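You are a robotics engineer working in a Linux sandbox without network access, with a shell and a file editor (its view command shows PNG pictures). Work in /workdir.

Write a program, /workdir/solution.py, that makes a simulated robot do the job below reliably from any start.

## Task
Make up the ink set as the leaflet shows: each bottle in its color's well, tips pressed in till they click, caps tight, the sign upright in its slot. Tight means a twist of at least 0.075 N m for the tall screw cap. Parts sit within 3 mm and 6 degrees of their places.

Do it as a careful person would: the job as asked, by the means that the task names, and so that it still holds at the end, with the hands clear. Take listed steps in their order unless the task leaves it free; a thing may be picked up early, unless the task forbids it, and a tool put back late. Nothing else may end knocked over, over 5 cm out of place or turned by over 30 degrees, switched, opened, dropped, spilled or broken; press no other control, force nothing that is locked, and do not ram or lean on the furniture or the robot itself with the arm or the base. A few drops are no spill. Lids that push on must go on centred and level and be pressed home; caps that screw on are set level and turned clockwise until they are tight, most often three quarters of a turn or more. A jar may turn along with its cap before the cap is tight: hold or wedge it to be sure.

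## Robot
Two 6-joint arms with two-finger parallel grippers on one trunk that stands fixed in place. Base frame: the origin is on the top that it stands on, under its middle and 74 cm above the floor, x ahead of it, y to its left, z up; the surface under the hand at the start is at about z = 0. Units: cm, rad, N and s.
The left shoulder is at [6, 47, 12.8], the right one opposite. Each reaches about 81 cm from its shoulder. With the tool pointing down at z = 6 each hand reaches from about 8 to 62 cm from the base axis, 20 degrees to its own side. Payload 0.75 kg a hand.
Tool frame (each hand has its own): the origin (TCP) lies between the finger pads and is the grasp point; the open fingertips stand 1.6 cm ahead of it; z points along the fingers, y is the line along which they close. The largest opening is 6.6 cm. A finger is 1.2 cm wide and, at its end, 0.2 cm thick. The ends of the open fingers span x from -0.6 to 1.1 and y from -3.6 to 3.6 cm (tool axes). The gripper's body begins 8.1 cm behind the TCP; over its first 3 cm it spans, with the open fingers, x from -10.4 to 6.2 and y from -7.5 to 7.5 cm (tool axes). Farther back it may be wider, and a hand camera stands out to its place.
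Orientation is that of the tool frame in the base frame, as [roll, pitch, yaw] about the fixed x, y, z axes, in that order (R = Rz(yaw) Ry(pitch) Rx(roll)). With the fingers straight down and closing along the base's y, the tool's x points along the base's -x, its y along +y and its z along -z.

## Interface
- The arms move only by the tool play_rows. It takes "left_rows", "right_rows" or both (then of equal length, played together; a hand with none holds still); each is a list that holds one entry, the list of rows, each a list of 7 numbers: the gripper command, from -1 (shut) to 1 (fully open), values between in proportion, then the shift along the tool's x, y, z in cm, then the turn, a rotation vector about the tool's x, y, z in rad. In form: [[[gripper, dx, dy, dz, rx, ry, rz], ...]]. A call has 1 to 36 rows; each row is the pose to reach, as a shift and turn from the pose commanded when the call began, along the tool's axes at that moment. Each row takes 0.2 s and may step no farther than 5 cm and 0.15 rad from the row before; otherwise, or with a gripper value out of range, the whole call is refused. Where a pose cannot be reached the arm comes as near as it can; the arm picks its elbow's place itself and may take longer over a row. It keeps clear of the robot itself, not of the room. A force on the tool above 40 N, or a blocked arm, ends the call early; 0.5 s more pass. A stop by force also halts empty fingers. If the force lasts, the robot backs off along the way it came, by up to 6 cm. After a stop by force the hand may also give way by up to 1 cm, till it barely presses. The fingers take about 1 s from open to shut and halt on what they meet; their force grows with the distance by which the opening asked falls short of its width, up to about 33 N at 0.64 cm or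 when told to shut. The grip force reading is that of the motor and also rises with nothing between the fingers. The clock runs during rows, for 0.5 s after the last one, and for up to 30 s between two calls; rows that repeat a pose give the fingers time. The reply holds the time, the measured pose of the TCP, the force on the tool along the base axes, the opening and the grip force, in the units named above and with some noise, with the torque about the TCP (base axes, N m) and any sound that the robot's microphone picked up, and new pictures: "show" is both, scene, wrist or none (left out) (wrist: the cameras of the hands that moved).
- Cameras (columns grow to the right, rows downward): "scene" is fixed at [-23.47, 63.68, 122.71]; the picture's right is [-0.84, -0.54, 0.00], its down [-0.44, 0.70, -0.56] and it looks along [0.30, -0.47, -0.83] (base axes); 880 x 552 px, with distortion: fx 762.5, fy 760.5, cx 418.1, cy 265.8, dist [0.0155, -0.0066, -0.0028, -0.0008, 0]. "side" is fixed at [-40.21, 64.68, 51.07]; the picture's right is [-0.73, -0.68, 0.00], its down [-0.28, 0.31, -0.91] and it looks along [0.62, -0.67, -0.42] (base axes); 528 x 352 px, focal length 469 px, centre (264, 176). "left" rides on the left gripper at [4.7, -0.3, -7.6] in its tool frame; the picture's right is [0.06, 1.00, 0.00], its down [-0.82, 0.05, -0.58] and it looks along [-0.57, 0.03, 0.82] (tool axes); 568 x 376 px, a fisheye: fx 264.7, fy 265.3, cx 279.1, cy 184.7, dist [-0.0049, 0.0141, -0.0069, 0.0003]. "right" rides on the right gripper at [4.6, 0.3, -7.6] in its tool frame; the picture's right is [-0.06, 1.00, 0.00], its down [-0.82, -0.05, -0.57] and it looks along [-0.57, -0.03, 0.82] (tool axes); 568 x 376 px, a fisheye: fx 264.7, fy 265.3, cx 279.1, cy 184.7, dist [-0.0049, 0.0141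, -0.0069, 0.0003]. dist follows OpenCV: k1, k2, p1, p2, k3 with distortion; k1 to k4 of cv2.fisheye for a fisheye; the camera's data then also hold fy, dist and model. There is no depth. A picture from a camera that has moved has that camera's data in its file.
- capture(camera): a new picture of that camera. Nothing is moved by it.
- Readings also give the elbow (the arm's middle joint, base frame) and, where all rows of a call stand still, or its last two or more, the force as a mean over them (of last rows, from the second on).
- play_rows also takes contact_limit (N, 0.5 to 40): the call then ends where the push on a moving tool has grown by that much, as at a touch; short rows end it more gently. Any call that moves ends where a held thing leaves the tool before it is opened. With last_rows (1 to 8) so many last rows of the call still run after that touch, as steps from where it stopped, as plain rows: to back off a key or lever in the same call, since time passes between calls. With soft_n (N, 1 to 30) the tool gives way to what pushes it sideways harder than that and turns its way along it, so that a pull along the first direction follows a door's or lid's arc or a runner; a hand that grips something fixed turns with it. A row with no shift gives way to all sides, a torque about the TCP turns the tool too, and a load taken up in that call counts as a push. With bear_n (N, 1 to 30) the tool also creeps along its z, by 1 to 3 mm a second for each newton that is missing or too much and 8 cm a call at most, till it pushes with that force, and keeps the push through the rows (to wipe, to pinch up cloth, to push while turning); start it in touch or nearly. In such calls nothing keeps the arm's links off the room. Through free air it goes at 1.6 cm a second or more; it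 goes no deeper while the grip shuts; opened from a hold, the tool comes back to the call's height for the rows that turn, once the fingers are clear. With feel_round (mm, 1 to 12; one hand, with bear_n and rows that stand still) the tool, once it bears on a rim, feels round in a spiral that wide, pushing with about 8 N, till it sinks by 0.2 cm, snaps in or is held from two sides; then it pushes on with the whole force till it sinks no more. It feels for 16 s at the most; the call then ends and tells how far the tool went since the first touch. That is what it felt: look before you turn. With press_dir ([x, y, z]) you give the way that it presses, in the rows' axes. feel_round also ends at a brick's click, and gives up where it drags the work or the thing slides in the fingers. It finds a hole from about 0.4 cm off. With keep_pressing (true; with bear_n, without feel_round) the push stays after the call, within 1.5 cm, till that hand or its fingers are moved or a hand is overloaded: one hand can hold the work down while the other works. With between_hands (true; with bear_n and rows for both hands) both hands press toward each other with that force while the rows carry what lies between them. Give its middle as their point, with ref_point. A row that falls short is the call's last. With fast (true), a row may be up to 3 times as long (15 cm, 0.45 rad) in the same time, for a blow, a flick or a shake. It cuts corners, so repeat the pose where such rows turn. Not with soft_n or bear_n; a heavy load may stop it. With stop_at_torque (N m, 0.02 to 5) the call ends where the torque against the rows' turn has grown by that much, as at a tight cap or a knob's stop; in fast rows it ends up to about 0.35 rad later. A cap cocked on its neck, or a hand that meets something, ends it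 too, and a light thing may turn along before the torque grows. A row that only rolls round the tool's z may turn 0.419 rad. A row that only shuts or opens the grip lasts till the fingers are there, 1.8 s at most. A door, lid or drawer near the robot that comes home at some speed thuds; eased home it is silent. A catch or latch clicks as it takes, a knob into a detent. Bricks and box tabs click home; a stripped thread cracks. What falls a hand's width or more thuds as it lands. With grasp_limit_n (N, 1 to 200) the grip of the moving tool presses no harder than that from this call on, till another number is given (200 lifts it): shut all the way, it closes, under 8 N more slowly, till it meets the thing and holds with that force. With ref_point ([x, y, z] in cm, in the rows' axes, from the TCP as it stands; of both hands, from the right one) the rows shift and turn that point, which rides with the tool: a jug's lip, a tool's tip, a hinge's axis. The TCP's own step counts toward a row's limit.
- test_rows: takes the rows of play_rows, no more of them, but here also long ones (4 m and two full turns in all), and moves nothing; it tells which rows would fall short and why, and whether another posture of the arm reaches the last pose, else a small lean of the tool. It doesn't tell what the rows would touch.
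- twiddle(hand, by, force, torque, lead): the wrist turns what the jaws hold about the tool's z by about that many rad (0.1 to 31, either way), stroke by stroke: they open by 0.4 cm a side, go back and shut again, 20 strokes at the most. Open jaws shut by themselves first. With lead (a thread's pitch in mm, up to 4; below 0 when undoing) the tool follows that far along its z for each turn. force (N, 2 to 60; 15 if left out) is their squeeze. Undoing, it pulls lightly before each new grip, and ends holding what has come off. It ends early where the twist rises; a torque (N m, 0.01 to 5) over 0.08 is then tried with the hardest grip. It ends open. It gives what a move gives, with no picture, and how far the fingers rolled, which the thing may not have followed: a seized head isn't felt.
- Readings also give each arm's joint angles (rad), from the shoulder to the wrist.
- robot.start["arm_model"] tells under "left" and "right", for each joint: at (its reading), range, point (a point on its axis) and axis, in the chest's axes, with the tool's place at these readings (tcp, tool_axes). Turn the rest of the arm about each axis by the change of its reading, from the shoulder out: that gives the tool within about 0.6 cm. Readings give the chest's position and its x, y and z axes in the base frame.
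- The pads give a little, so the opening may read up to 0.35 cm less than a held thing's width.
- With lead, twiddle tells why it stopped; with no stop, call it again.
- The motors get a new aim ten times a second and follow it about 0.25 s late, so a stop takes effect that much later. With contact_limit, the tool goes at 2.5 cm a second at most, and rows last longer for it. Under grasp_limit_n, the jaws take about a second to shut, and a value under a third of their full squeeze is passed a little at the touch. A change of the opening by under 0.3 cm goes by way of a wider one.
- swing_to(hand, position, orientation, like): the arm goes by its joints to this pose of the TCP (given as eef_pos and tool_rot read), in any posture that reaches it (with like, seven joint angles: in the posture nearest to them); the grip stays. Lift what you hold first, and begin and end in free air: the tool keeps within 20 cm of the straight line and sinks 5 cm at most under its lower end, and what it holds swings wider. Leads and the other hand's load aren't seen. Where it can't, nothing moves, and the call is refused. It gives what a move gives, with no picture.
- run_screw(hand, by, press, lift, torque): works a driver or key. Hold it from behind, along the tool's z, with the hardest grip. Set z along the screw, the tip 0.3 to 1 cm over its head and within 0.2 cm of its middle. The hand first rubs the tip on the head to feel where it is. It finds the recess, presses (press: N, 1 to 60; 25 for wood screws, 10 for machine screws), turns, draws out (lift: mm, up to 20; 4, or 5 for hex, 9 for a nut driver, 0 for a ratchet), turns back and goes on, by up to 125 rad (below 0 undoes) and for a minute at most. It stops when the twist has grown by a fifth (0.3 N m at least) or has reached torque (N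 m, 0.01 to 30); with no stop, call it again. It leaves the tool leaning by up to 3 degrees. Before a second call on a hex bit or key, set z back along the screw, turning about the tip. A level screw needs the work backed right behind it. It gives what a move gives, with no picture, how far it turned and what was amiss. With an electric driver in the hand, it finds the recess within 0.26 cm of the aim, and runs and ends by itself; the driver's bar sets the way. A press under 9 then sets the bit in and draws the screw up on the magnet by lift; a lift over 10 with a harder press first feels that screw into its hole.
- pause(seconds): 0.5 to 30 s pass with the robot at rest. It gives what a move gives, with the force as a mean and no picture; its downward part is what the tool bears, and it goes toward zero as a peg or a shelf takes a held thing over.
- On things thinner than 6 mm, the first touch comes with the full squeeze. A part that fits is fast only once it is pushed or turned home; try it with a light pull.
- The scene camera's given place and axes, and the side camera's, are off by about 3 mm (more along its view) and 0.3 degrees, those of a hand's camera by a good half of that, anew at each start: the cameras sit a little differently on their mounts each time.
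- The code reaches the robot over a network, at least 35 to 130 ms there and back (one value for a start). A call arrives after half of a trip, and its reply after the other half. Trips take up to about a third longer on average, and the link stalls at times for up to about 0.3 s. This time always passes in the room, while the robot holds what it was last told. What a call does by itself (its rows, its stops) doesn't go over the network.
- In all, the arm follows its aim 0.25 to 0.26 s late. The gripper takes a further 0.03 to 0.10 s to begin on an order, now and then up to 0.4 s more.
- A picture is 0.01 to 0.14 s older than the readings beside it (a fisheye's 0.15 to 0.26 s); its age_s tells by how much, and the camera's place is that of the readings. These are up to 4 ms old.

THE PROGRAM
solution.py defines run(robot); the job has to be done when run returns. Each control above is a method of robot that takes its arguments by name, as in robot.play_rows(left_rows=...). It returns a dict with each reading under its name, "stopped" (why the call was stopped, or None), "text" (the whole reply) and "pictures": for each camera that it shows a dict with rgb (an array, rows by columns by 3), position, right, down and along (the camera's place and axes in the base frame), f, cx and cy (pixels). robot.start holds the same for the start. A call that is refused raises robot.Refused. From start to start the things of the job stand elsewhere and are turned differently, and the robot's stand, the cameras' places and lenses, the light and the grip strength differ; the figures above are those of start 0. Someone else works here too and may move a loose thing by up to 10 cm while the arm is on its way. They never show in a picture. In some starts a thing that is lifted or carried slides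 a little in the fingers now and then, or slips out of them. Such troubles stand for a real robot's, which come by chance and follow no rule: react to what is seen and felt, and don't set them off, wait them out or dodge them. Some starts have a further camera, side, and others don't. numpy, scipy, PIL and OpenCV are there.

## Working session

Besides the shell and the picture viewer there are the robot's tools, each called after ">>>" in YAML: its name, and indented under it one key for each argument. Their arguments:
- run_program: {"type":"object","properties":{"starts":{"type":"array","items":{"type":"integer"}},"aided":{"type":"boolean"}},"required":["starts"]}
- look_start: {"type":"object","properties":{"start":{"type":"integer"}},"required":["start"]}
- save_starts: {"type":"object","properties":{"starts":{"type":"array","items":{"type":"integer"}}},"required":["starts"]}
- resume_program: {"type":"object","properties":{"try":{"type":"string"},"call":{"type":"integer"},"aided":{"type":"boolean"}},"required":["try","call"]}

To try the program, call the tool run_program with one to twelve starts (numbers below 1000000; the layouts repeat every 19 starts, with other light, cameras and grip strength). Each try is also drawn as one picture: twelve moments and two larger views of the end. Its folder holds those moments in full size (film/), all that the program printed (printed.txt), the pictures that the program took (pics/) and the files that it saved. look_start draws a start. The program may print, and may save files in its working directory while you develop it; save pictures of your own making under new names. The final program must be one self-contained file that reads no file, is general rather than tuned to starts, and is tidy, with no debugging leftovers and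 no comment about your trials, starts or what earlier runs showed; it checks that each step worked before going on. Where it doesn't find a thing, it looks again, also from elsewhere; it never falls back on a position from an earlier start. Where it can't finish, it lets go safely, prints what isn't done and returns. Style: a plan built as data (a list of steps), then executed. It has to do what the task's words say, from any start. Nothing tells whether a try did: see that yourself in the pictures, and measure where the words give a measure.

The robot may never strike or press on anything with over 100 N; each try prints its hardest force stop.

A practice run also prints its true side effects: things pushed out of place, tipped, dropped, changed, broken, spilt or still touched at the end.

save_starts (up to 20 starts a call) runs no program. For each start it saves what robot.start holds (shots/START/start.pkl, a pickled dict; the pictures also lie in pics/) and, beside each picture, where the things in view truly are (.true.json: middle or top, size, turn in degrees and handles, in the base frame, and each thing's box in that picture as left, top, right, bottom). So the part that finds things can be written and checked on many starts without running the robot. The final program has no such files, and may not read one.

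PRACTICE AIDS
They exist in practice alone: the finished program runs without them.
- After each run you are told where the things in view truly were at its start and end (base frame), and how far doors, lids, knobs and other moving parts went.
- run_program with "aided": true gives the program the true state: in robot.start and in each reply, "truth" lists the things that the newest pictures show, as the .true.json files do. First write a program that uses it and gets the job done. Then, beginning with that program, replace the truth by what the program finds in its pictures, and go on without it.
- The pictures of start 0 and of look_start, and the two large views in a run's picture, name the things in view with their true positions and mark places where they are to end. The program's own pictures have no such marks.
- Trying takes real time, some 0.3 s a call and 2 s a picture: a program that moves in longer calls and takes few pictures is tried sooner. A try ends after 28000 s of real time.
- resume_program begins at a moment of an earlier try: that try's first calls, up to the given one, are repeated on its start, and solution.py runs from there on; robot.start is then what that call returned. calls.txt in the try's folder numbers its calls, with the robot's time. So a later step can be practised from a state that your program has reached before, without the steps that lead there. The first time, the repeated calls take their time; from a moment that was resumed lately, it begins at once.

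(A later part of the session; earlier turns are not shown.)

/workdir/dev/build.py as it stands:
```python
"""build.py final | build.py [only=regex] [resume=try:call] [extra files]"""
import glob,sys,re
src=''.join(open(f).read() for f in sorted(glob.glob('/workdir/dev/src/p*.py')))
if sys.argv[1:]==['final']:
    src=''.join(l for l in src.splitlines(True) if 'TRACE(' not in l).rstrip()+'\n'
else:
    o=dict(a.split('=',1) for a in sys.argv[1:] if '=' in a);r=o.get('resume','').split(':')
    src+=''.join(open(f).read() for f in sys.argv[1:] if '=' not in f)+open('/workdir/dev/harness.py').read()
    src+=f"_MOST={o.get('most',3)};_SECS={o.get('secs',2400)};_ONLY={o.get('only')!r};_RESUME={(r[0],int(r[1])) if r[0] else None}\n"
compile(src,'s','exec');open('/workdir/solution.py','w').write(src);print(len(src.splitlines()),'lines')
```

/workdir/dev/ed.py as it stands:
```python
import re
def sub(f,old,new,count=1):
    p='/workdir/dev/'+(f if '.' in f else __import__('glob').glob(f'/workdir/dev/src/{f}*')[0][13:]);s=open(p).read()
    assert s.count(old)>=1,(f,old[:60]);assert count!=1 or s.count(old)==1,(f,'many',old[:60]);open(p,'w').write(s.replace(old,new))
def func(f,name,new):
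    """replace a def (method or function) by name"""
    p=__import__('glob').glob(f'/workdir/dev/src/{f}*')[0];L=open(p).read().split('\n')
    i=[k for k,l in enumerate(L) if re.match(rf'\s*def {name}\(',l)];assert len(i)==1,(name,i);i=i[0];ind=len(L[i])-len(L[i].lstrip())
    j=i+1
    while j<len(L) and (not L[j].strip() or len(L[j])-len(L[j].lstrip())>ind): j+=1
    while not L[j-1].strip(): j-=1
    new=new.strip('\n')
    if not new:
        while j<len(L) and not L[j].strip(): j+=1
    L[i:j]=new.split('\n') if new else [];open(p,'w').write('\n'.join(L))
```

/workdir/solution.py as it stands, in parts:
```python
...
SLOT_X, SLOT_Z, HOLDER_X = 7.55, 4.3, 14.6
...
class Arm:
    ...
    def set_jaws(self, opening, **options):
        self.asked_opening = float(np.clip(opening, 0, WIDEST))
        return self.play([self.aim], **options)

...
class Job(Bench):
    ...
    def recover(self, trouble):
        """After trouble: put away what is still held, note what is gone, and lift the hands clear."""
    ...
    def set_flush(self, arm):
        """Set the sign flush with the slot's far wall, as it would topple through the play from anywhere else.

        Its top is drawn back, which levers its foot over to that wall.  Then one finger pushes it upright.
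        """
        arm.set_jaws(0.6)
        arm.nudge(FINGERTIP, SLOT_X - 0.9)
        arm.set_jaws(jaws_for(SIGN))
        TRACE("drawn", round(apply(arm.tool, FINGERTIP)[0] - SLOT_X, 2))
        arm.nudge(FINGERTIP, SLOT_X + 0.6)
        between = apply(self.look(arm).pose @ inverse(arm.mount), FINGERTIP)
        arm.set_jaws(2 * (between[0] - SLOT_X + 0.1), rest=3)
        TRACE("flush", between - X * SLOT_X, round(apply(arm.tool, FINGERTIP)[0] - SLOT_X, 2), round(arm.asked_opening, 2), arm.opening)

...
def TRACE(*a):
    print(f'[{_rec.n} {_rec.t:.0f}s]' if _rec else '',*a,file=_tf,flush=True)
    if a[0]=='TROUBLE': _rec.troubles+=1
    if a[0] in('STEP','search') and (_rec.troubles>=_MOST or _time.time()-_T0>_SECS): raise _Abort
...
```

View /workdir/runs/046_start133/film.png

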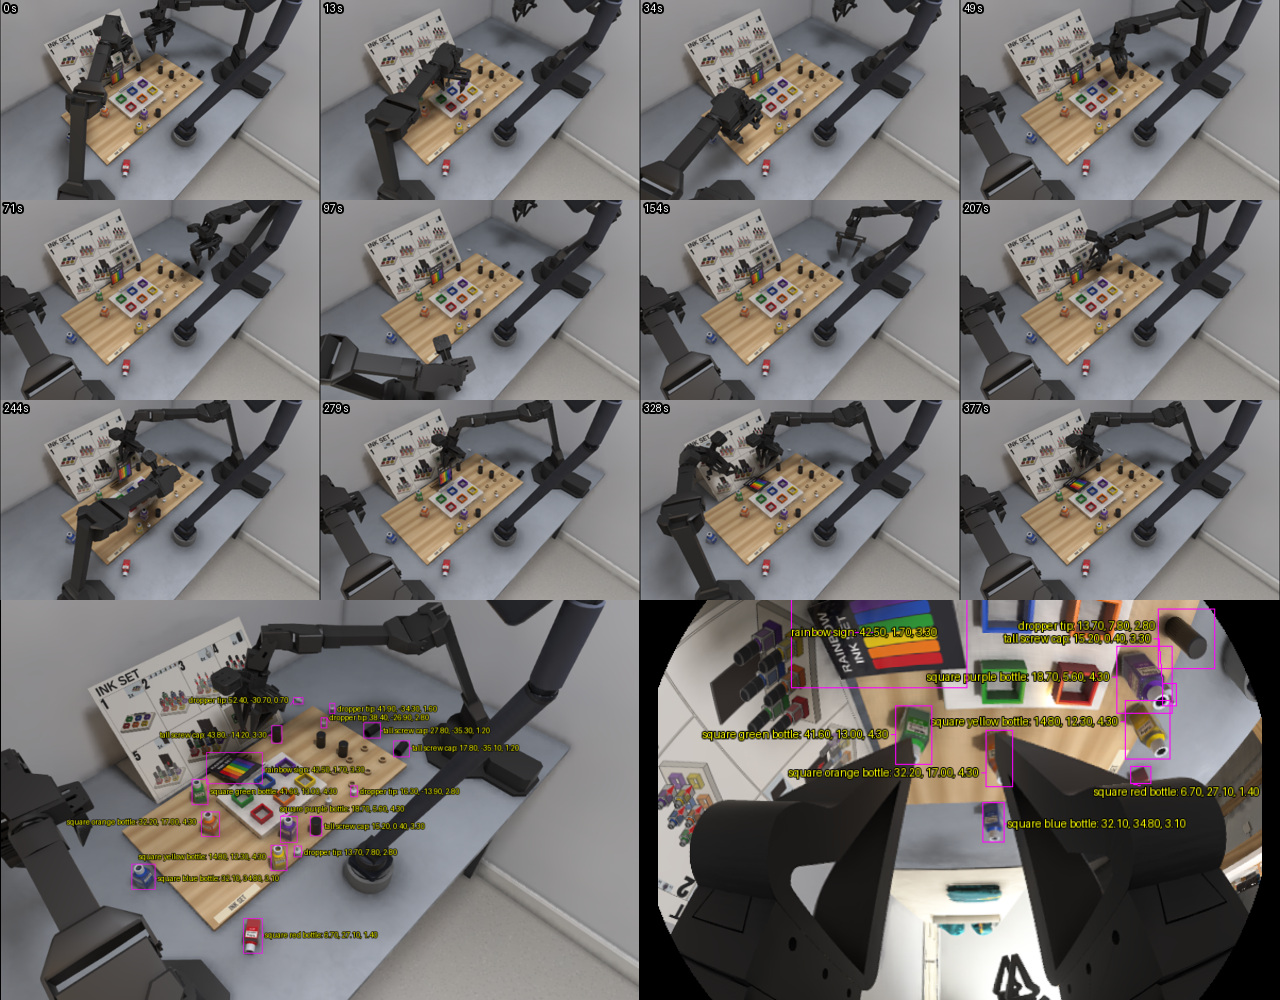

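```bash
cd /workdir; grep -E '^\[(67|68|69|70|71|72|73|74|75|76) ' runs/046_start133/trace.txt | cut -c1-200; cat dev/src/p6*.py dev/src/p7*.py
```

```text
[67 237s]   view right 184 0.73 [ 0.   -0.    0.    0.04  0.03 -0.02] [ 0.   -0.01 -0.    0.05  0.04 -0.02]
[67 237s]   tray [-0.53  0.  ] sum [-0.53  0.  ] -0.0
[67 237s] travel left 0 0 1.9 [ 0.9  -0.41  1.66  0.01  1.79 -0.  ]
[67 237s] travel left 0 10 1.9 [ 1.49  0.41  1.34 -0.74  1.41  1.66]
[68 244s]   follow left 22 [  4.65 -11.2   17.03   2.31  -8.32   4.16] [-2.89  1.6  -0.24]
[69 245s]   view left 384 0.82 [-0.03  0.    0.01  0.06 -0.01  0.01] [-0.06 -0.01  0.01  0.07 -0.02  0.01]
[69 245s] travel left 10 0 1.9 [ 0.9  -0.41  1.66 -0.    1.79 -0.  ]
[69 245s] travel left 0 0 1.9 [ 0.1  -0.45  1.9   0.    1.6   0.  ]
[70 250s]   follow left 22 [ 1.19 -3.05 -4.64  5.88  5.45  8.52] [-0.89 -1.37  2.08]
[70 250s] inhand+ sign (0.66, '[ 1.56 -0.19 -2.27  0.05  0.24 -0.03]') 9 err[-0.8  2.6 -1.5] tilt 0/0 err[-0.7  0.3 -0.4] tilt 0/0 
[71 252s]   follow right 4 [ 1.69  0.94  0.55 -5.58  1.86  6.53] [-0.44 -0.33 -1.24]
[72 253s]   view right 183 0.63 [-0.01  0.01  0.01  0.05  0.06 -0.  ] [-0.01  0.01 -0.    0.05  0.07 -0.  ]
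[72 253s]   tray [ 0.07 -0.  ] sum [-0.46  0.  ] -0.0
[72 253s] travel left 0 0 1.9 [ 0.9  -0.41  1.66  0.01  1.8   0.  ]
[72 253s] travel left 10 6 1.9 [ 1.5   0.44  1.4  -0.75  1.35  1.72]
[73 261s]   follow left 26 [  4.15  -7.72  17.19   1.68 -11.11   6.36] [-2.69  1.23 -1.87]
[74 262s]   view left 414 0.77 [-0.03  0.01  0.01  0.06  0.03  0.02] [-0.04  0.    0.02  0.07  0.04  0.02]
[74 262s] travel left 3 15 1.9 [ 0.9  -0.41  1.66 -0.    1.79 -0.  ]
[74 262s] travel left 0 0 1.9 [ 0.1  -0.45  1.9   0.    1.6   0.  ]
[75 268s]   ! play_rows {'left hand out of reach, approached as far as the arm can': "row 21 (row 21: the arm can't take that pose from this posture; short by 2.3 cm and 0.07 rad)"}
[75 268s] RESULT the left arm was stopped on its way
[75 268s] travel left 0 0 1.9 [ 0.67  0.06  1.75  0.55  0.76 -0.78]
[76 272s]   follow left 16 [  9.85   1.39 -10.54  -4.65   2.39   4.73] [-1.8  -4.26  3.12]
# ---------------------------------------------------------------------------------------------
# Choosing grips
# ---------------------------------------------------------------------------------------------

TILT_STEP = np.radians(7.5)
TILTS = [TILT_STEP * count for count in sorted(range(-19, 20), key=abs)]

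# A hold is a part's pose, spun so that the grip applies to it.  A move takes a part from one hold to another.
Hold = namedtuple("Hold", "cost pose")
Move = namedtuple("Move", "cost arm grip source target")
# The joint readings of a grip that has led to trouble, and what that adds to its cost.
Setback = namedtuple("Setback", "arm q penalty")


def grip_pose(kind, tilt):
    """The tool in a part's frame, with the fingers at this angle to its axis."""
    return shift(z=kind.grip + 0.25 * abs(np.sin(2 * tilt))) @ pointing_down(0, tilt) @ inverse(shift(*kind.pad))


def arm_room(arm, q):
    """How far the arm stays from the walls and the mast, and its hand from its own forearm and foot."""
    elbow, wrist, tool = arm.links(q)
    forearm = np.linspace(elbow[:3, 3], wrist[:3, 3], 8)
    bends = apply(arm.base, [apply(elbow, -X * UPPER_ARM[0]), *forearm])
    bracket, core = apply(tool, box_corners(*HAND_BLOCKS[2])), apply(tool, HAND_CORE)
    return min(Obstacles(WALLS).clearance(bends, 9) - 3.5,
               Obstacles(MAST).clearance(forearm, 9) - 4,
               Obstacles([rod(forearm[0], forearm[-1], 3)]).clearance(bracket, 9),
               Obstacles([post(0, 0, 6, shift(*arm.shoulder[:2]))]).clearance(core, 20) - 12.2)


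class NoGrip(Trouble):
    """A part cannot be gripped where it is."""


class GripPlanner:
    def __init__(self, arms, part, solids, setbacks=()):
        self.arms, self.kind, self.jaws, self.setbacks = arms, part.kind, part.jaws, setbacks
        self.things, self.floors = Obstacles(solids), Obstacles(FLOORS)
        self.known = {}

    def strain(self, arm, tool):
        """How awkward this pose of the open hand is; infinite if it is out of reach or has no room."""
        q = arm.joints_for(tool, 0.06) if tool[2, 2] < -0.45 else None
        if q is None or q[ELBOW] < 0.45:
            return np.inf
        body = apply(tool, HAND_POINTS)
        fingers = apply(tool, np.vstack(both_fingers(FINGER_POINTS, self.jaws)))
        if self.floors.clearance(fingers) < 0.03 or self.floors.clearance(body) < 0.5:
            return np.inf
        room = min(self.things.clearance(fingers, 1.5), self.things.clearance(body, 2.0) - 0.5, arm_room(arm, q) - 1.8)
        if room < 0.2 or arm_room(arm, arm.lifted(q, 6)) < 0:
            return np.inf
        low = fingers[fingers[:, 2] < BOARD_Z]
        if len(low):
            room = min(room, Obstacles(FLOORS[1:]).clearance(low) + 0.1)  # beside the board's edge
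        penalty = sum(old.penalty for old in self.setbacks if old.arm is arm and np.linalg.norm(q - old.q) < 0.3)
        return (penalty + 0.4 / room + 0.6 / (q[ELBOW] - 0.2) + max(0, q[ELBOW] - 2.4) + max(0, q[WAIST] - 1.9)
                + 2 * max(0, 0.7 - q[WRIST]) + 0.1 * abs(q[FOREARM]) + 0.02 * q[ROLL] ** 2)

    def hold(self, arm, pose, tilt):
        key = arm.side, pose.tobytes(), tilt
            spun = [pose @ turn(Z * spin) for spin in self.kind.spins]
            self.known[key] = cheapest(Hold(self.strain(arm, one @ grip_pose(self.kind, tilt)), one)
                                       for one in spun if abs(one[2, 1]) < 0.25)

    def can_grip(self, pose):
        return any(self.hold(arm, pose, tilt) for tilt in TILTS for arm in self.arms)

    def move(self, source, target, steepest):
        best = None
        for tilt, arm in itertools.product(TILTS, self.arms):
            cost = 1.2 * abs(tilt) + tilt ** 2 if target[2, 2] > 0.9 else 0.1 * abs(np.cos(tilt))
            if abs(tilt) <= steepest and not (best and best.cost < cost + 0.5):
                first = self.hold(arm, source, tilt)
                second = first and self.hold(arm, target, tilt)
                if second:
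                    cost += first.cost + second.cost
                    best = cheapest([best, Move(cost, arm, grip_pose(self.kind, tilt), first.pose, second.pose)])
        return best

    def first_move(self, source, goal, spots):
        """The first move on the shortest way to a goal, which may set the part down on free spots meanwhile."""
        upright = [standing(*spot) for spot in spots]
        fallen = [lying(self.kind, *spot, yaw) for spot in spots for yaw in ANY_TURN[::2]]
        for stops in itertools.chain([()], zip(upright + fallen), itertools.product(fallen, upright)):
            moves = []
            for start, end in zip((source, *stops), (*stops, goal)):
                moves.append(all(moves) and self.move(start, end, 0.7 if end is goal else np.pi))
            if all(moves):
                return moves[0], not stops
        raise NoGrip(f"there is no room to grip the {self.kind.name}")


def cheapest(choices):
    possible = [choice for choice in choices if choice and choice.cost < np.inf]
    return min(possible, key=lambda choice: choice.cost, default=None)


# ---------------------------------------------------------------------------------------------
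# The bench: what stands where, getting about, looking and searching
# ---------------------------------------------------------------------------------------------

# Poses (place, facing, tilt) of the right hand, mirrored for the left: over the tray for calibrating,
# and in the robot's base frame for a first survey of the table.
CALIBRATION_POSES = [((-5, -8, 19), 1.0, 0), ((-5, -3, 17), -0.2, 0.1), ((-2, -10, 18), 2.2, 0.35)]
SURVEY_POSES = [((22, -28, 19), 2.9, 0), ((13, -27, 19), -0.2, 0), ((33, -30, 19), -0.1, 0), ((44, -38, 19), 1.4, 0)]

# Places in the tool frame at which the hand's camera has a good view of a thing.
STAND_OFFS = [(0, 0, 11), (0, 0, 14), (0, 0, 18), (-9, 0, 12), (-15, 0, 12)]

# How far the tray may slide and turn on the board between two looks.
TRAY_SLIP = np.array([0.15, 0.15, 0.012])

# Heights to which a hand may rise at the start and at the end of its way, lowest first.
LIFTS = sorted(itertools.product((0, 3, 6, 10, 15), repeat=2), key=sum)


class Bench:
    def __init__(self, robot):
        self.robot = robot
        self.arms = [Arm(robot, "left"), Arm(robot, "right")]
        self.base, self.board, self.fixed = np.eye(4), np.eye(4), []
        self.bottles = {name: Part(f"{name} bottle", BOTTLE, bottle_edges(colour), bottle_contrast(colour), 0.4)
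                        for name, colour in COLOURS.items()}
        self.tips = [Part("tip", TIP, tip_edges, tip_contrast, 0.43) for _ in COLOURS]
        self.caps = [Part("cap", CAP, cap_edges, cap_contrast, 0.66) for _ in COLOURS]
        self.sign = Part("sign", SIGN, sign_edges, cap_contrast, 0.5)
        self.parts = [*self.bottles.values(), *self.caps, *self.tips, self.sign]
        self.false_leads = []  # where a part seemed to be, but was not to be had

    def solids(self, *left_out):
        parts = [part for part in self.parts if part.pose is not None and part not in left_out]
        return self.fixed + [solid for part in parts for solid in moved(part.pose, part.kind.solids)]

    def loose_parts(self):
        return [part for part in self.parts if part.pose is not None and not part.fitted and part is not self.sign]

    def other(self, arm):
        return self.arms[arm is self.arms[0]]

    def table_cells(self, step):
        """Spots on the table that a hand can reach."""
        cells = flat_grid(60, 60, step)
        own = apply(inverse(self.base), cells)
        reach = np.min([np.linalg.norm(own[:, :2] - arm.shoulder[:2], axis=1) for arm in self.arms], axis=0)
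        return clear_of(self.fixed, cells[(own[:, 0] > -2) & (np.abs(own[:, 1]) < 53) & (reach < 66), :2], 0.35)

    def free_spots(self, part):
        """Level spots with room around them, on which a part can be set down."""
        if part is self.sign:
            return []
        cells = clear_of(self.solids(part), self.table_cells(2), 4.5)
        around = floor_height(cells[:, None] + circle(4.5, 0, 8)[:, :2])
        ahead = apply(inverse(self.base), np.c_[cells, around[:, 0]])[:, 0]
        cells = cells[(np.ptp(around, axis=1) == 0) & (ahead > 12)]
        points = np.c_[cells, floor_height(cells) + 1]
        room = Obstacles(self.solids(part)).distances(points).min(0)
        reach = np.array([np.linalg.norm(points - arm.place, axis=1) for arm in self.arms])
        scores = np.minimum(room, 8) - 0.1 * np.linalg.norm(points - part.middle, axis=1) + 2 * (reach.max(0) < 56)
        scores -= 0.3 * np.maximum(np.abs(reach.min(0) - 40) - 8, 0)
        return [spot for spot, _ in itertools.islice(peaks(scores + 100, cells, 9, 0), 10)]

    # Getting about

    def travel(self, arm, goal):
        """Take a hand to these joint readings by the lowest way that is clear of everything."""
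        other = self.other(arm)
        obstacles = Obstacles(FLOORS + self.solids(arm.part) + other.limbs() + other.hand())
        openings = [arm.opening] if arm.part else [arm.opening, arm.asked_opening]
        clouds = [HAND_POINTS, np.vstack([points for gap in openings for points in both_fingers(FINGER_POINTS, gap)])]
        if arm.part:
            clouds += [apply(arm.held @ solid.pose, skin(-solid.half, solid.half)) for solid in arm.part.kind.solids]

        def room(q):
            tool = arm.tool_at(q)
            return min(arm_room(arm, q), *(obstacles.clearance(apply(tool, cloud)) for cloud in clouds))

        def way(start, end, needed):
            for up, down in LIFTS:
                corners = [start, *[arm.lifted(start, up)][:up], *[arm.lifted(end, down)][:down], end]
                path = [q for here, there in zip(corners, corners[1:]) for q in arm.line_to(there, here)]
                if all(room(q) > needed for q in path):
                    TRACE("travel", arm.side, up, down, round(needed, 1), end)
                    return path
            return []

        margins = min(room(arm.q), room(goal), 2.2) - np.array([0.3, 1.2] if goal is HOME else [0.3])
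        postures = arm.lifted(goal, 6), arm.lifted(arm.q, 6), HOME
        detours = [[np.where(JOINT[WAIST], waist, q)] for waist in (0.9, 0.1, 1.4) for q in postures]
        for margin, stops in itertools.product(margins, [[], *detours]):
            legs = [way(start, end, margin) for start, end in zip((arm.q, *stops), (*stops, goal))]
            if all(legs):
                return arm.follow([q for leg in legs for q in leg])
        raise NoWay(f"the {arm.side} hand has no clear way")

    def go_home(self, arm):
        if np.abs(arm.q - HOME).max() > 0.1 and not arm.part:
            self.travel(arm, HOME)

    def visit(self, arm, goal):
        self.go_home(self.other(arm))
        self.travel(arm, goal)

    # Looking

    def look(self, arm):
        arm.play([arm.aim], show="wrist")
        if arm.side not in arm.reply["pictures"]:
            raise Trouble(f"the {arm.side} camera gave no picture")
        if arm.part:
            arm.part.pose = arm.tool @ arm.held
        other = self.other(arm)
        other.note(arm.reply)
        at_work = floor_height(arm.tool[:2, 3]) == TRAY_Z and (arm.part or any(part.fitted for part in self.parts))
        slip = TRAY_SLIP * (X if arm.part is self.sign else 1)  # over the slot, neither end of the tray is in sight
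        view, tray = arm.view(arm.reply["pictures"][arm.side], arm.limbs() + other.limbs() + other.hand(), self.board,
                              self.solids()[len(STATION):], slip if at_work else 0)
        self.follow_tray(tray, view)
        return view

    def follow_tray(self, tray, view):
        """The world frame goes with the tray, so when that has slid, everything else shifts the other way."""
        back = inverse(tray)
        self.base, self.board, view.pose = back @ self.base, back @ self.board, back @ view.pose
        for arm in self.arms:
            arm.base = self.base
        for part in self.parts:
            if part.pose is not None and not part.fitted:
                part.pose = back @ part.pose
        abs(tray[0, 3]) > 1e-6 and TRACE("  tray", tray[:2, 3] * 10, "sum", -self.board[:2, 3] * 10, round(-57 * heading(self.board[:, 0]), 2))

    def look_at(self, point, side):
        """Have a free hand look closely at a point, as nearly from this side as can be.  Gives one view or none."""
        choices = []
        for arm, facing, tilt, place in itertools.product(self.arms, ANY_TURN, (0, 0.25, 0.5, 0.75), STAND_OFFS):
            tool = shift(*point) @ pointing_down(facing, tilt) @ inverse(shift(*place))
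            q = arm.joints_for(tool, 0.1) if tool[2, 3] > 10.3 and not arm.part else None
            if q is not None:
                sight = apply(tool, arm.mount[:3, 3]) - point
                cost = 0.05 * np.linalg.norm(sight) + 0.03 * np.abs(q - arm.q).sum() - unit(sight) @ side
                choices.append((cost, arm, q))
        solids = self.solids() + [solid for arm in self.arms if arm.part for solid in arm.limbs() + arm.hand()]
        blockers = Obstacles([solid for solid in solids if Obstacles([solid]).clearance(point[None]) > 0.2])
        obstacles, hand = Obstacles(FLOORS + solids), np.vstack([HAND_POINTS, *both_fingers(FINGER_POINTS, WIDEST)])
        for _, arm, q in sorted(choices, key=lambda choice: choice[0]):
            tool = arm.tool_at(q)
            if (not blockers.hide(apply(tool, arm.mount[:3, 3]), point[None])[0]
                    and obstacles.clearance(apply(tool, hand)) > 2.2 and arm_room(arm, q) > 2):
                with contextlib.suppress(NoWay):
                    arm.asked_opening = WIDEST
                    self.visit(arm, q)
                    return [self.look(arm)]
        return []

    def look_round(self, point, side):
        return self.look_at(point, side) + self.look_at(point, -side)

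    def room_pictures(self):
        for name in ("scene", "side"):
            if name in self.robot.start["pictures"]:
                yield self.robot.capture(camera=name)["pictures"][name]

    def fixed_views(self):
        """Views of the room's cameras, with the arms out of the way."""
        for arm in self.arms:
            self.go_home(arm)
        robot = [solid for arm in self.arms for solid in arm.limbs() + arm.hand()]
        views = []
        for picture in self.room_pictures():
            view = View(picture, self.base @ camera_pose(picture), np.ones(3), robot)
            view.whiten()
            spread = np.diag([0.8, 0.8, 0.5, 0.006, 0.006, 0.01])
            place_view(view, self.board, np.zeros(3), spread, self.solids()[len(STATION):])
            views.append(view)
        return views

    def find_station(self):
        """Find the tray by its coloured wells: in the room's cameras, or else in those of the hands."""
        for arm in self.arms:
            arm.follow(arm.line_to(HOME))
        guesses = np.array([shift(32 + x, y) @ turn(Z * yaw) for x, y, _ in flat_grid(16, 16, 0.8)
                            for yaw in np.linspace(-0.3, 0.3, 7)])
        hand_pictures = [self.robot.start["pictures"][arm.side] for arm in self.arms]
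        for picture in itertools.chain(self.room_pictures(), hand_pictures):
            view = View(picture, camera_pose(picture), np.ones(3))
            view.pose = inverse(best_well_match(view, guesses)[0]) @ view.pose
            fit, _ = place_view(view, self.board, np.zeros(3), np.diag([0.8, 0.8, 0.3, 0.005, 0.005, 0.05]))
            TRACE("station", (camera_pose(picture) @ inverse(view.pose))[:3, 3], fit.share)
            if fit.share > 0.3:
                break
        else:
            raise Trouble("the tray is not to be seen")
        tray = levelled(camera_pose(picture) @ inverse(view.pose))
        self.base = inverse(shift(*tray[:3, 3]) if view.fisheye else tray)  # a hand's own heading is not known yet
        for arm in self.arms:
            arm.base = self.base
        feet = [solid for arm in self.arms for solid in arm.foot()]
        self.fixed = STATION + FIXTURES + WALLS + moved(self.base, MAST) + feet
        self.sign.pose = SIGN_IN_HOLDER

    def survey(self):
        """Calibrate both arms on the tray, and look the table over."""
        views = []
        for arm in self.arms:
            arm.calibrate_mount(self.robot.start["pictures"][arm.side])
            for frame, poses in ((np.eye(4), CALIBRATION_POSES), (self.base, SURVEY_POSES)):
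                for (x, y, z), facing, tilt in poses:
                    q = arm.joints_for(frame @ shift(x, y * arm.sign, z) @ pointing_down(facing * arm.sign, tilt))
                    if q is not None and arm_room(arm, q) > 2:
                        with contextlib.suppress(Trouble):
                            self.visit(arm, q)
                            views.append(self.look(arm))
        views += self.fixed_views()
        for _, alike in itertools.groupby([part for part in self.parts if part.pose is None], lambda part: part.name):
            self.search(list(alike), views)

    def search(self, parts, views, near=None):
        """Find these like parts, taking more views until they show: of doubtful spots, then of those least seen."""
        part, missing, visited = parts[0], list(parts), []
        for attempt in range(14):
            cells, rough = self.table_cells(0.4), self.table_cells(2)
            if near is not None and self.distrust(near) < 2:
                radius = 12 + attempt ** 2 / 2
                cells, rough = (grid[np.linalg.norm(grid - near[:2], axis=1) < radius] for grid in (cells, rough))
            doubts = []
            for pose, score, weight in sightings(views, part, cells, self.solids(), len(missing) + 3 + attempt):
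                middle = middle_of(part.kind, pose)
                taken = Obstacles(self.solids()).clearance(middle[None]) < 0.6 * part.kind.radius
                if taken or len(doubts) == len(missing):
                    continue
                score -= 0.15 * part.sure * self.distrust(middle) * max(1 - attempt / 10, 0)
                inspected = any(np.linalg.norm(middle - spot) < 3 for spot in visited)
                TRACE("sighting", part.name, middle, "LU"[int(is_upright(pose))], inspected, round(score, 2), round(weight), ERROR(part, pose))
                if weight > 16 and (score > 0.85 * part.sure if inspected else score > part.sure and is_upright(pose)):
                    missing.pop().pose = pose
                elif score > 0.55 * part.sure and not inspected:
                    doubts.append((middle, X if abs(pose[2, 2]) > 0.5 else pose[:3, 2]))
            if not missing:
                return
            for spot, side in doubts or [(self.least_seen(clear_of(self.solids(), rough, 0.35), views, visited), X)]:
                TRACE("search", part.name, len(missing), spot, len(doubts))
                visited.append(spot)
                views += self.look_round(spot, side)

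    def distrust(self, point):
        return sum(np.linalg.norm((point - lead)[:2]) < 2.5 for lead in self.false_leads)

    def least_seen(self, cells, views, visited):
        points = np.c_[cells, floor_height(cells) + 1]
        cover = sum(view.sees(points, view.blockers(self.solids())) * (view.scale(points) / 12) ** 2 for view in views)
        cover = cover + sum(np.linalg.norm(points - old, axis=1) < 6 for old in visited)
        near = np.linalg.norm(cells[:, None] - cells, axis=-1) < 6
        return points[(near @ (np.exp(-cover) * np.ones(len(cells)))).argmax()]
```

```bash
cd /workdir; grep -H 'out of reach' runs/04*/trace.txt | cut -c1-250
```

```text
runs/046_start133/trace.txt:[75 268s]   ! play_rows {'left hand out of reach, approached as far as the arm can': "row 21 (row 21: the arm can't take that pose from this posture; short by 2.3 cm and 0.07 rad)"}
```

```bash
cd /workdir/dev; grep -n -A3 'def jaws_for' src/*.py; cat > e32.py <<'E'
from ed import *
sub('p8','''        arm.set_jaws(2 * (between[0] - SLOT_X + 0.1), rest=3)
''','''        for finger in SLOT_X + np.linspace(-0.7, -0.02, 5):
            arm.set_jaws(2 * (between[0] - finger))
''')
sub('p8','Then one finger pushes it upright.','Then one finger eases it upright.')
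E
python e32.py
cat > x_sign.py <<'E'


_ss=Job.stand_sign
def _stand(self):
    for k in range(6):
        try: _ss(self)
        except Trouble as t:
            TRACE('RESULT',t); self.recover(t)
Job.stand_sign=_stand
E
python build.py only=sign most=20 secs=3200 x_sign.py && cd /tmp/x_start1 && python /workdir/solution.py && echo ok
```

```text
src/p4_finding.py:34:def jaws_for(kind, gap=1.5):
src/p4_finding.py-35-    """How far the fingers open to go round a part."""
src/p4_finding.py-36-    return 2 * gap if kind is SIGN else 2 * kind.radius + gap
src/p4_finding.py-37-
2023 lines
ok
```

>>> run_program:
  starts: [129,130,133,127,128]
  aided: true

```text
start 129: the program ran to its end; ended at 823 s after 415 calls; force stops 0; side effects: none; picture: runs/047_start129/film.png
truly, at the start (base frame, cm): square red bottle middle [43.6, 35.6, 3.1], turned 146.0 degrees; square orange bottle middle [34.2, 23.9, 4.3], turned -164.0 degrees; square yellow bottle middle [51.6, 30.1, 4.3], turned -139.0 degrees; square green bottle middle [48.2, 17.1, 4.3], turned 91.0 degrees; square blue bottle middle [48.5, 9.5, 4.3], turned 115.0 degrees; square purple bottle middle [19.8, 14.5, 4.3], turned -146.0 degrees; rainbow sign middle [48.7, 0.0, 7.5], turned -90.0 degrees; dropper tip middle [31.2, -28.6, 2.8], turned -114.0 degrees; tall screw cap middle [49.4, -19.1, 3.3], turned -155.0 degrees; dropper tip middle [44.8, -36.0, 1.6], turned 176.0 degrees; tall screw cap middle [34.2, -15.8, 3.3], turned 61.0 degrees; dropper tip middle [24.1, 1.2, 2.8], turned -143.0 degrees; tall screw cap middle [13.7, -25.3, 2.1], turned -129.0 degrees; dropper tip middle [36.0, -36.6, 1.6], turned 57.0 degrees; tall screw cap middle [18.7, -36.0, 2.1],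 turned 142.0 degrees; dropper tip middle [24.0, 9.4, 2.8], turned 164.0 degrees
truly, at the end (base frame, cm): square red bottle middle [43.6, 35.6, 3.1], turned 146.0 degrees; square orange bottle middle [34.2, 23.9, 4.3], turned -164.0 degrees; square yellow bottle middle [51.6, 30.1, 4.3], turned -140.0 degrees; square green bottle middle [48.2, 17.1, 4.3], turned 90.0 degrees; square blue bottle middle [48.5, 9.5, 4.3], turned 115.0 degrees; square purple bottle middle [19.8, 14.5, 4.3], turned -147.0 degrees; rainbow sign middle [42.2, 0.0, 9.5], turned -90.0 degrees; dropper tip middle [31.2, -28.6, 2.8], turned -114.0 degrees; tall screw cap middle [49.4, -19.1, 3.3], turned -155.0 degrees; dropper tip middle [44.8, -36.0, 1.6], turned 176.0 degrees; tall screw cap middle [34.2, -15.8, 3.3], turned 61.0 degrees; dropper tip middle [24.1, 1.2, 2.8], turned -143.0 degrees; tall screw cap middle [13.7, -25.3, 2.1], turned -129.0 degrees; dropper tip middle [36.0, -36.6, 1.6], turned 57.0 degrees; tall screw cap middle [18.7, -36.0, 2.1], turned 142.0 degrees; dropper tip middle [24.0, 9.4, 2.8], turned 164.0 degrees
real 860 cpu 116 calls 415

start 130: the program ran to its end; ended at 869 s after 428 calls; force stops 0; side effects: none; picture: runs/047_start130/film.png
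truly, at the start (base frame, cm): square red bottle middle [36.7, 20.2, 4.3], turned 28.0 degrees; square orange bottle middle [16.0, -1.7, 4.3], turned -37.0 degrees; square yellow bottle middle [26.3, 28.2, 4.3], turned 10.0 degrees; square green bottle middle [15.9, 13.7, 4.3], turned 50.0 degrees; square blue bottle middle [49.5, 30.6, 3.1], turned 104.0 degrees; square purple bottle middle [20.3, 40.6, 3.1], turned 103.0 degrees; rainbow sign middle [43.7, 5.0, 7.5], turned -90.0 degrees; dropper tip middle [31.2, -29.0, 1.6], turned 7.0 degrees; tall screw cap middle [10.6, -19.7, 2.1], turned -137.0 degrees; dropper tip middle [32.9, -9.5, 2.8], turned 167.0 degrees; tall screw cap middle [22.3, -29.8, 2.1], turned -97.0 degrees; dropper tip middle [24.7, -9.0, 2.8], turned -58.0 degrees; tall screw cap middle [29.7, -18.4, 3.3], turned -47.0 degrees; dropper tip middle [41.2, 5.8, 2.8], turned -115.0 degrees; tall screw cap middle [46.6, -25.1, 3.3], turned 16.0 degrees; dropper tip middle [40.5, -26.4, 2.8], turned -21.0 degrees
truly, at the end (base frame, cm): square red bottle middle [36.7, 20.2, 4.3], turned 28.0 degrees; square orange bottle middle [16.0, -1.7, 4.3], turned -37.0 degrees; square yellow bottle middle [26.3, 28.2, 4.3], turned 10.0 degrees; square green bottle middle [15.9, 13.7, 4.3], turned 50.0 degrees; square blue bottle middle [49.5, 30.6, 3.1], turned 104.0 degrees; square purple bottle middle [20.3, 40.6, 3.1], turned 103.0 degrees; rainbow sign middle [37.3, 5.0, 9.5], turned -90.0 degrees; dropper tip middle [31.2, -29.0, 1.6], turned 7.0 degrees; tall screw cap middle [10.6, -19.7, 2.1], turned -137.0 degrees; dropper tip middle [32.9, -9.5, 2.8], turned 167.0 degrees; tall screw cap middle [22.3, -29.8, 2.1], turned -97.0 degrees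; dropper tip middle [24.7, -9.0, 2.8], turned -58.0 degrees; tall screw cap middle [29.7, -18.4, 3.3], turned -46.0 degrees; dropper tip middle [41.2, 5.8, 2.8], turned -115.0 degrees; tall screw cap middle [46.6, -25.1, 3.3], turned 16.0 degrees; dropper tip middle [40.5, -26.4, 2.8], turned -21.0 degrees
real 1012 cpu 148 calls 428

start 133: the program ran to its end; ended at 953 s after 434 calls; force stops 0; side effects: none; picture: runs/047_start133/film.png
truly, at the start (base frame, cm): square red bottle middle [6.7, 27.1, 1.4], turned -142.0 degrees; square orange bottle middle [32.2, 17.0, 4.3], turned 25.0 degrees; square yellow bottle middle [14.8, 12.3, 4.3], turned 62.0 degrees; square green bottle middle [41.6, 13.0, 4.3], turned -118.0 degrees; square blue bottle middle [32.1, 34.8, 3.1], turned 109.0 degrees; square purple bottle middle [18.7, 5.6, 4.3], turned -162.0 degrees; rainbow sign middle [43.7, 0.0, 7.5], turned -90.0 degrees; dropper tip middle [52.4, -30.7, 0.7], turned -84.0 degrees; tall screw cap middle [27.8, -35.3, 1.2], turned 179.0 degrees; dropper tip middle [38.4, -26.9, 2.8], turned 88.0 degrees; tall screw cap middle [15.2, 0.4, 3.3], turned 111.0 degrees; dropper tip middle [16.3, -13.9, 2.8], turned -81.0 degrees; tall screw cap middle [17.8, -35.1, 1.2], turned 11.0 degrees; dropper tip middle [13.7, 7.8, 2.8], turned 30.0 degrees; tall screw cap middle [43.8, -14.2, 3.3], turned -12.0 degrees; dropper tip middle [41.9, -34.3, 1.6], turned -55.0 degrees
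truly, at the end (base frame, cm): square red bottle middle [6.7, 27.1, 1.4], turned -142.0 degrees; square orange bottle middle [32.2, 17.0, 4.3], turned 25.0 degrees; square yellow bottle middle [14.8, 12.3, 4.3], turned 62.0 degrees; square green bottle middle [41.6, 13.0, 4.3], turned -118.0 degrees; square blue bottle middle [32.1, 34.8, 3.1], turned 109.0 degrees; square purple bottle middle [18.7, 5.6, 4.3], turned -162.0 degrees; rainbow sign middle [37.3, 0.0, 9.5], turned -90.0 degrees; dropper tip middle [52.4, -30.7, 0.7], turned -84.0 degrees; tall screw cap middle [27.8, -35.3, 1.2], turned 179.0 degrees; dropper tip middle [38.4, -26.9, 2.8], turned 88.0 degrees; tall screw cap middle [15.2, 0.4, 3.3], turned 111.0 degrees; dropper tip middle [16.3, -13.9, 2.8], turned -81.0 degrees; tall screw cap middle [17.8, -35.1, 1.2], turned 11.0 degrees; dropper tip middle [13.7, 7.8, 2.8], turned 30.0 degrees; tall screw cap middle [43.8, -14.2, 3.3], turned -12.0 degrees; dropper tip middle [41.9, -34.3, 1.6], turned -55.0 degrees
real 1045 cpu 141 calls 434

start 127: the program ran to its end; ended at 970 s after 455 calls; force stops 0; side effects: none; picture: runs/047_start127/film.png
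truly, at the start (base frame, cm): square red bottle middle [30.9, 38.6, 3.1], turned 164.0 degrees; square orange bottle middle [38.8, 19.0, 4.3], turned -93.0 degrees; square yellow bottle middle [31.5, 29.9, 4.3], turned -139.0 degrees; square green bottle middle [10.4, 25.0, 4.3], turned -113.0 degrees; square blue bottle middle [4.4, 29.9, 1.4], turned -175.0 degrees; square purple bottle middle [19.0, 22.3, 4.3], turned 134.0 degrees; rainbow sign middle [38.7, 5.0, 7.5], turned -90.0 degrees; dropper tip middle [10.3, 17.2, 2.8], turned 155.0 degrees; tall screw cap middle [16.3, -11.5, 3.3], turned -19.0 degrees; dropper tip middle [40.2, -22.5, 2.8], turned -102.0 degrees; tall screw cap middle [39.4, 14.4, 3.3], turned -49.0 degrees; dropper tip middle [34.5, -17.8, 2.8], turned -77.0 degrees; tall screw cap middle [4.5, -17.7, 1.2], turned -90.0 degrees; dropper tip middle [8.4, 10.9, 2.8], turned 21.0 degrees; tall screw cap middle [36.0, -32.2, 2.1], turned -102.0 degrees; dropper tip middle [35.7, -13.4, 2.8], turned 64.0 degrees
truly, at the end (base frame, cm): square red bottle middle [30.9, 38.6, 3.1], turned 164.0 degrees; square orange bottle middle [38.8, 19.0, 4.3], turned -93.0 degrees; square yellow bottle middle [31.5, 29.9, 4.3], turned -139.0 degrees; square green bottle middle [10.4, 25.0, 4.3], turned -113.0 degrees; square blue bottle middle [4.4, 29.9, 1.4], turned -175.0 degrees; square purple bottle middle [19.0, 22.3, 4.3], turned 134.0 degrees; rainbow sign middle [32.3, 5.0, 9.5], turned -90.0 degrees; tall screw cap middle [16.3, -11.5, 3.3], turned -19.0 degrees; dropper tip middle [40.2, -22.5, 2.8], turned -102.0 degrees; tall screw cap middle [39.4, 14.4, 3.3], turned -49.0 degrees; dropper tip middle [34.5, -17.8, 2.8], turned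 -77.0 degrees; tall screw cap middle [4.5, -17.7, 1.2], turned -90.0 degrees; dropper tip middle [8.4, 10.9, 2.8], turned 21.0 degrees; tall screw cap middle [36.0, -32.2, 2.1], turned -102.0 degrees; dropper tip middle [35.7, -13.4, 2.8], turned 64.0 degrees; tall screw cap middle [12.2, -4.6, 3.3], turned -179.0 degrees
real 1118 cpu 175 calls 455

start 128: the program ran to its end; ended at 837 s after 401 calls; force stops 0; side effects: none; picture: runs/047_start128/film.png
truly, at the start (base frame, cm): square red bottle middle [13.5, 23.8, 4.3], turned -17.0 degrees; square orange bottle middle [8.3, 13.2, 4.3], turned -29.0 degrees; square yellow bottle middle [34.7, 28.3, 4.3], turned 108.0 degrees; square green bottle middle [24.8, 40.1, 1.4], turned -38.0 degrees; square blue bottle middle [18.0, 36.0, 4.3], turned -82.0 degrees; square purple bottle middle [8.9, 7.1, 4.3], turned -14.0 degrees; rainbow sign middle [38.7, 5.0, 7.5], turned -90.0 degrees; dropper tip middle [14.5, 14.7, 2.8], turned 152.0 degrees; tall screw cap middle [25.0, -24.7, 3.3], turned 127.0 degrees; dropper tip middle [28.0, -32.4, 1.6], turned -57.0 degrees; tall screw cap middle [44.1, -18.9, 2.1], turned -174.0 degrees; dropper tip middle [13.2, -6.3, 2.8], turned 43.0 degrees; tall screw cap middle [32.1, -10.0, 3.3], turned 68.0 degrees; dropper tip middle [38.3, 12.0, 2.8], turned -123.0 degrees; tall screw cap middle [21.8, -29.1, 2.1], turned -178.0 degrees; dropper tip middle [38.4, -3.0, 2.8], turned -101.0 degrees
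truly, at the end (base frame, cm): square red bottle middle [13.5, 23.8, 4.3], turned -17.0 degrees; square orange bottle middle [8.3, 13.2, 4.3], turned -29.0 degrees; square yellow bottle middle [34.7, 28.3, 4.3], turned 108.0 degrees; square green bottle middle [24.8, 40.1, 1.4], turned -38.0 degrees; square blue bottle middle [18.0, 36.0, 4.3], turned -82.0 degrees; square purple bottle middle [8.9, 7.1, 4.3], turned -14.0 degrees; rainbow sign middle [32.4, 5.0, 9.4], turned -90.0 degrees; dropper tip middle [14.5, 14.7, 2.8], turned 152.0 degrees; tall screw cap middle [25.0, -24.7, 3.3], turned 127.0 degrees; dropper tip middle [28.0, -32.4, 1.6], turned -57.0 degrees; tall screw cap middle [44.1, -18.9, 2.1], turned -174.0 degrees; dropper tip middle [13.2, -6.3, 2.8], turned 43.0 degrees; tall screw cap middle [32.1, -10.0, 3.3], turned 68.0 degrees; dropper tip middle [38.3, 12.0, 2.8], turned -123.0 degrees; tall screw cap middle [21.8, -29.1, 2.1], turned -178.0 degrees; dropper tip middle [38.4, -3.0, 2.8], turned -101.0 degrees
real 963 cpu 161 calls 401
```

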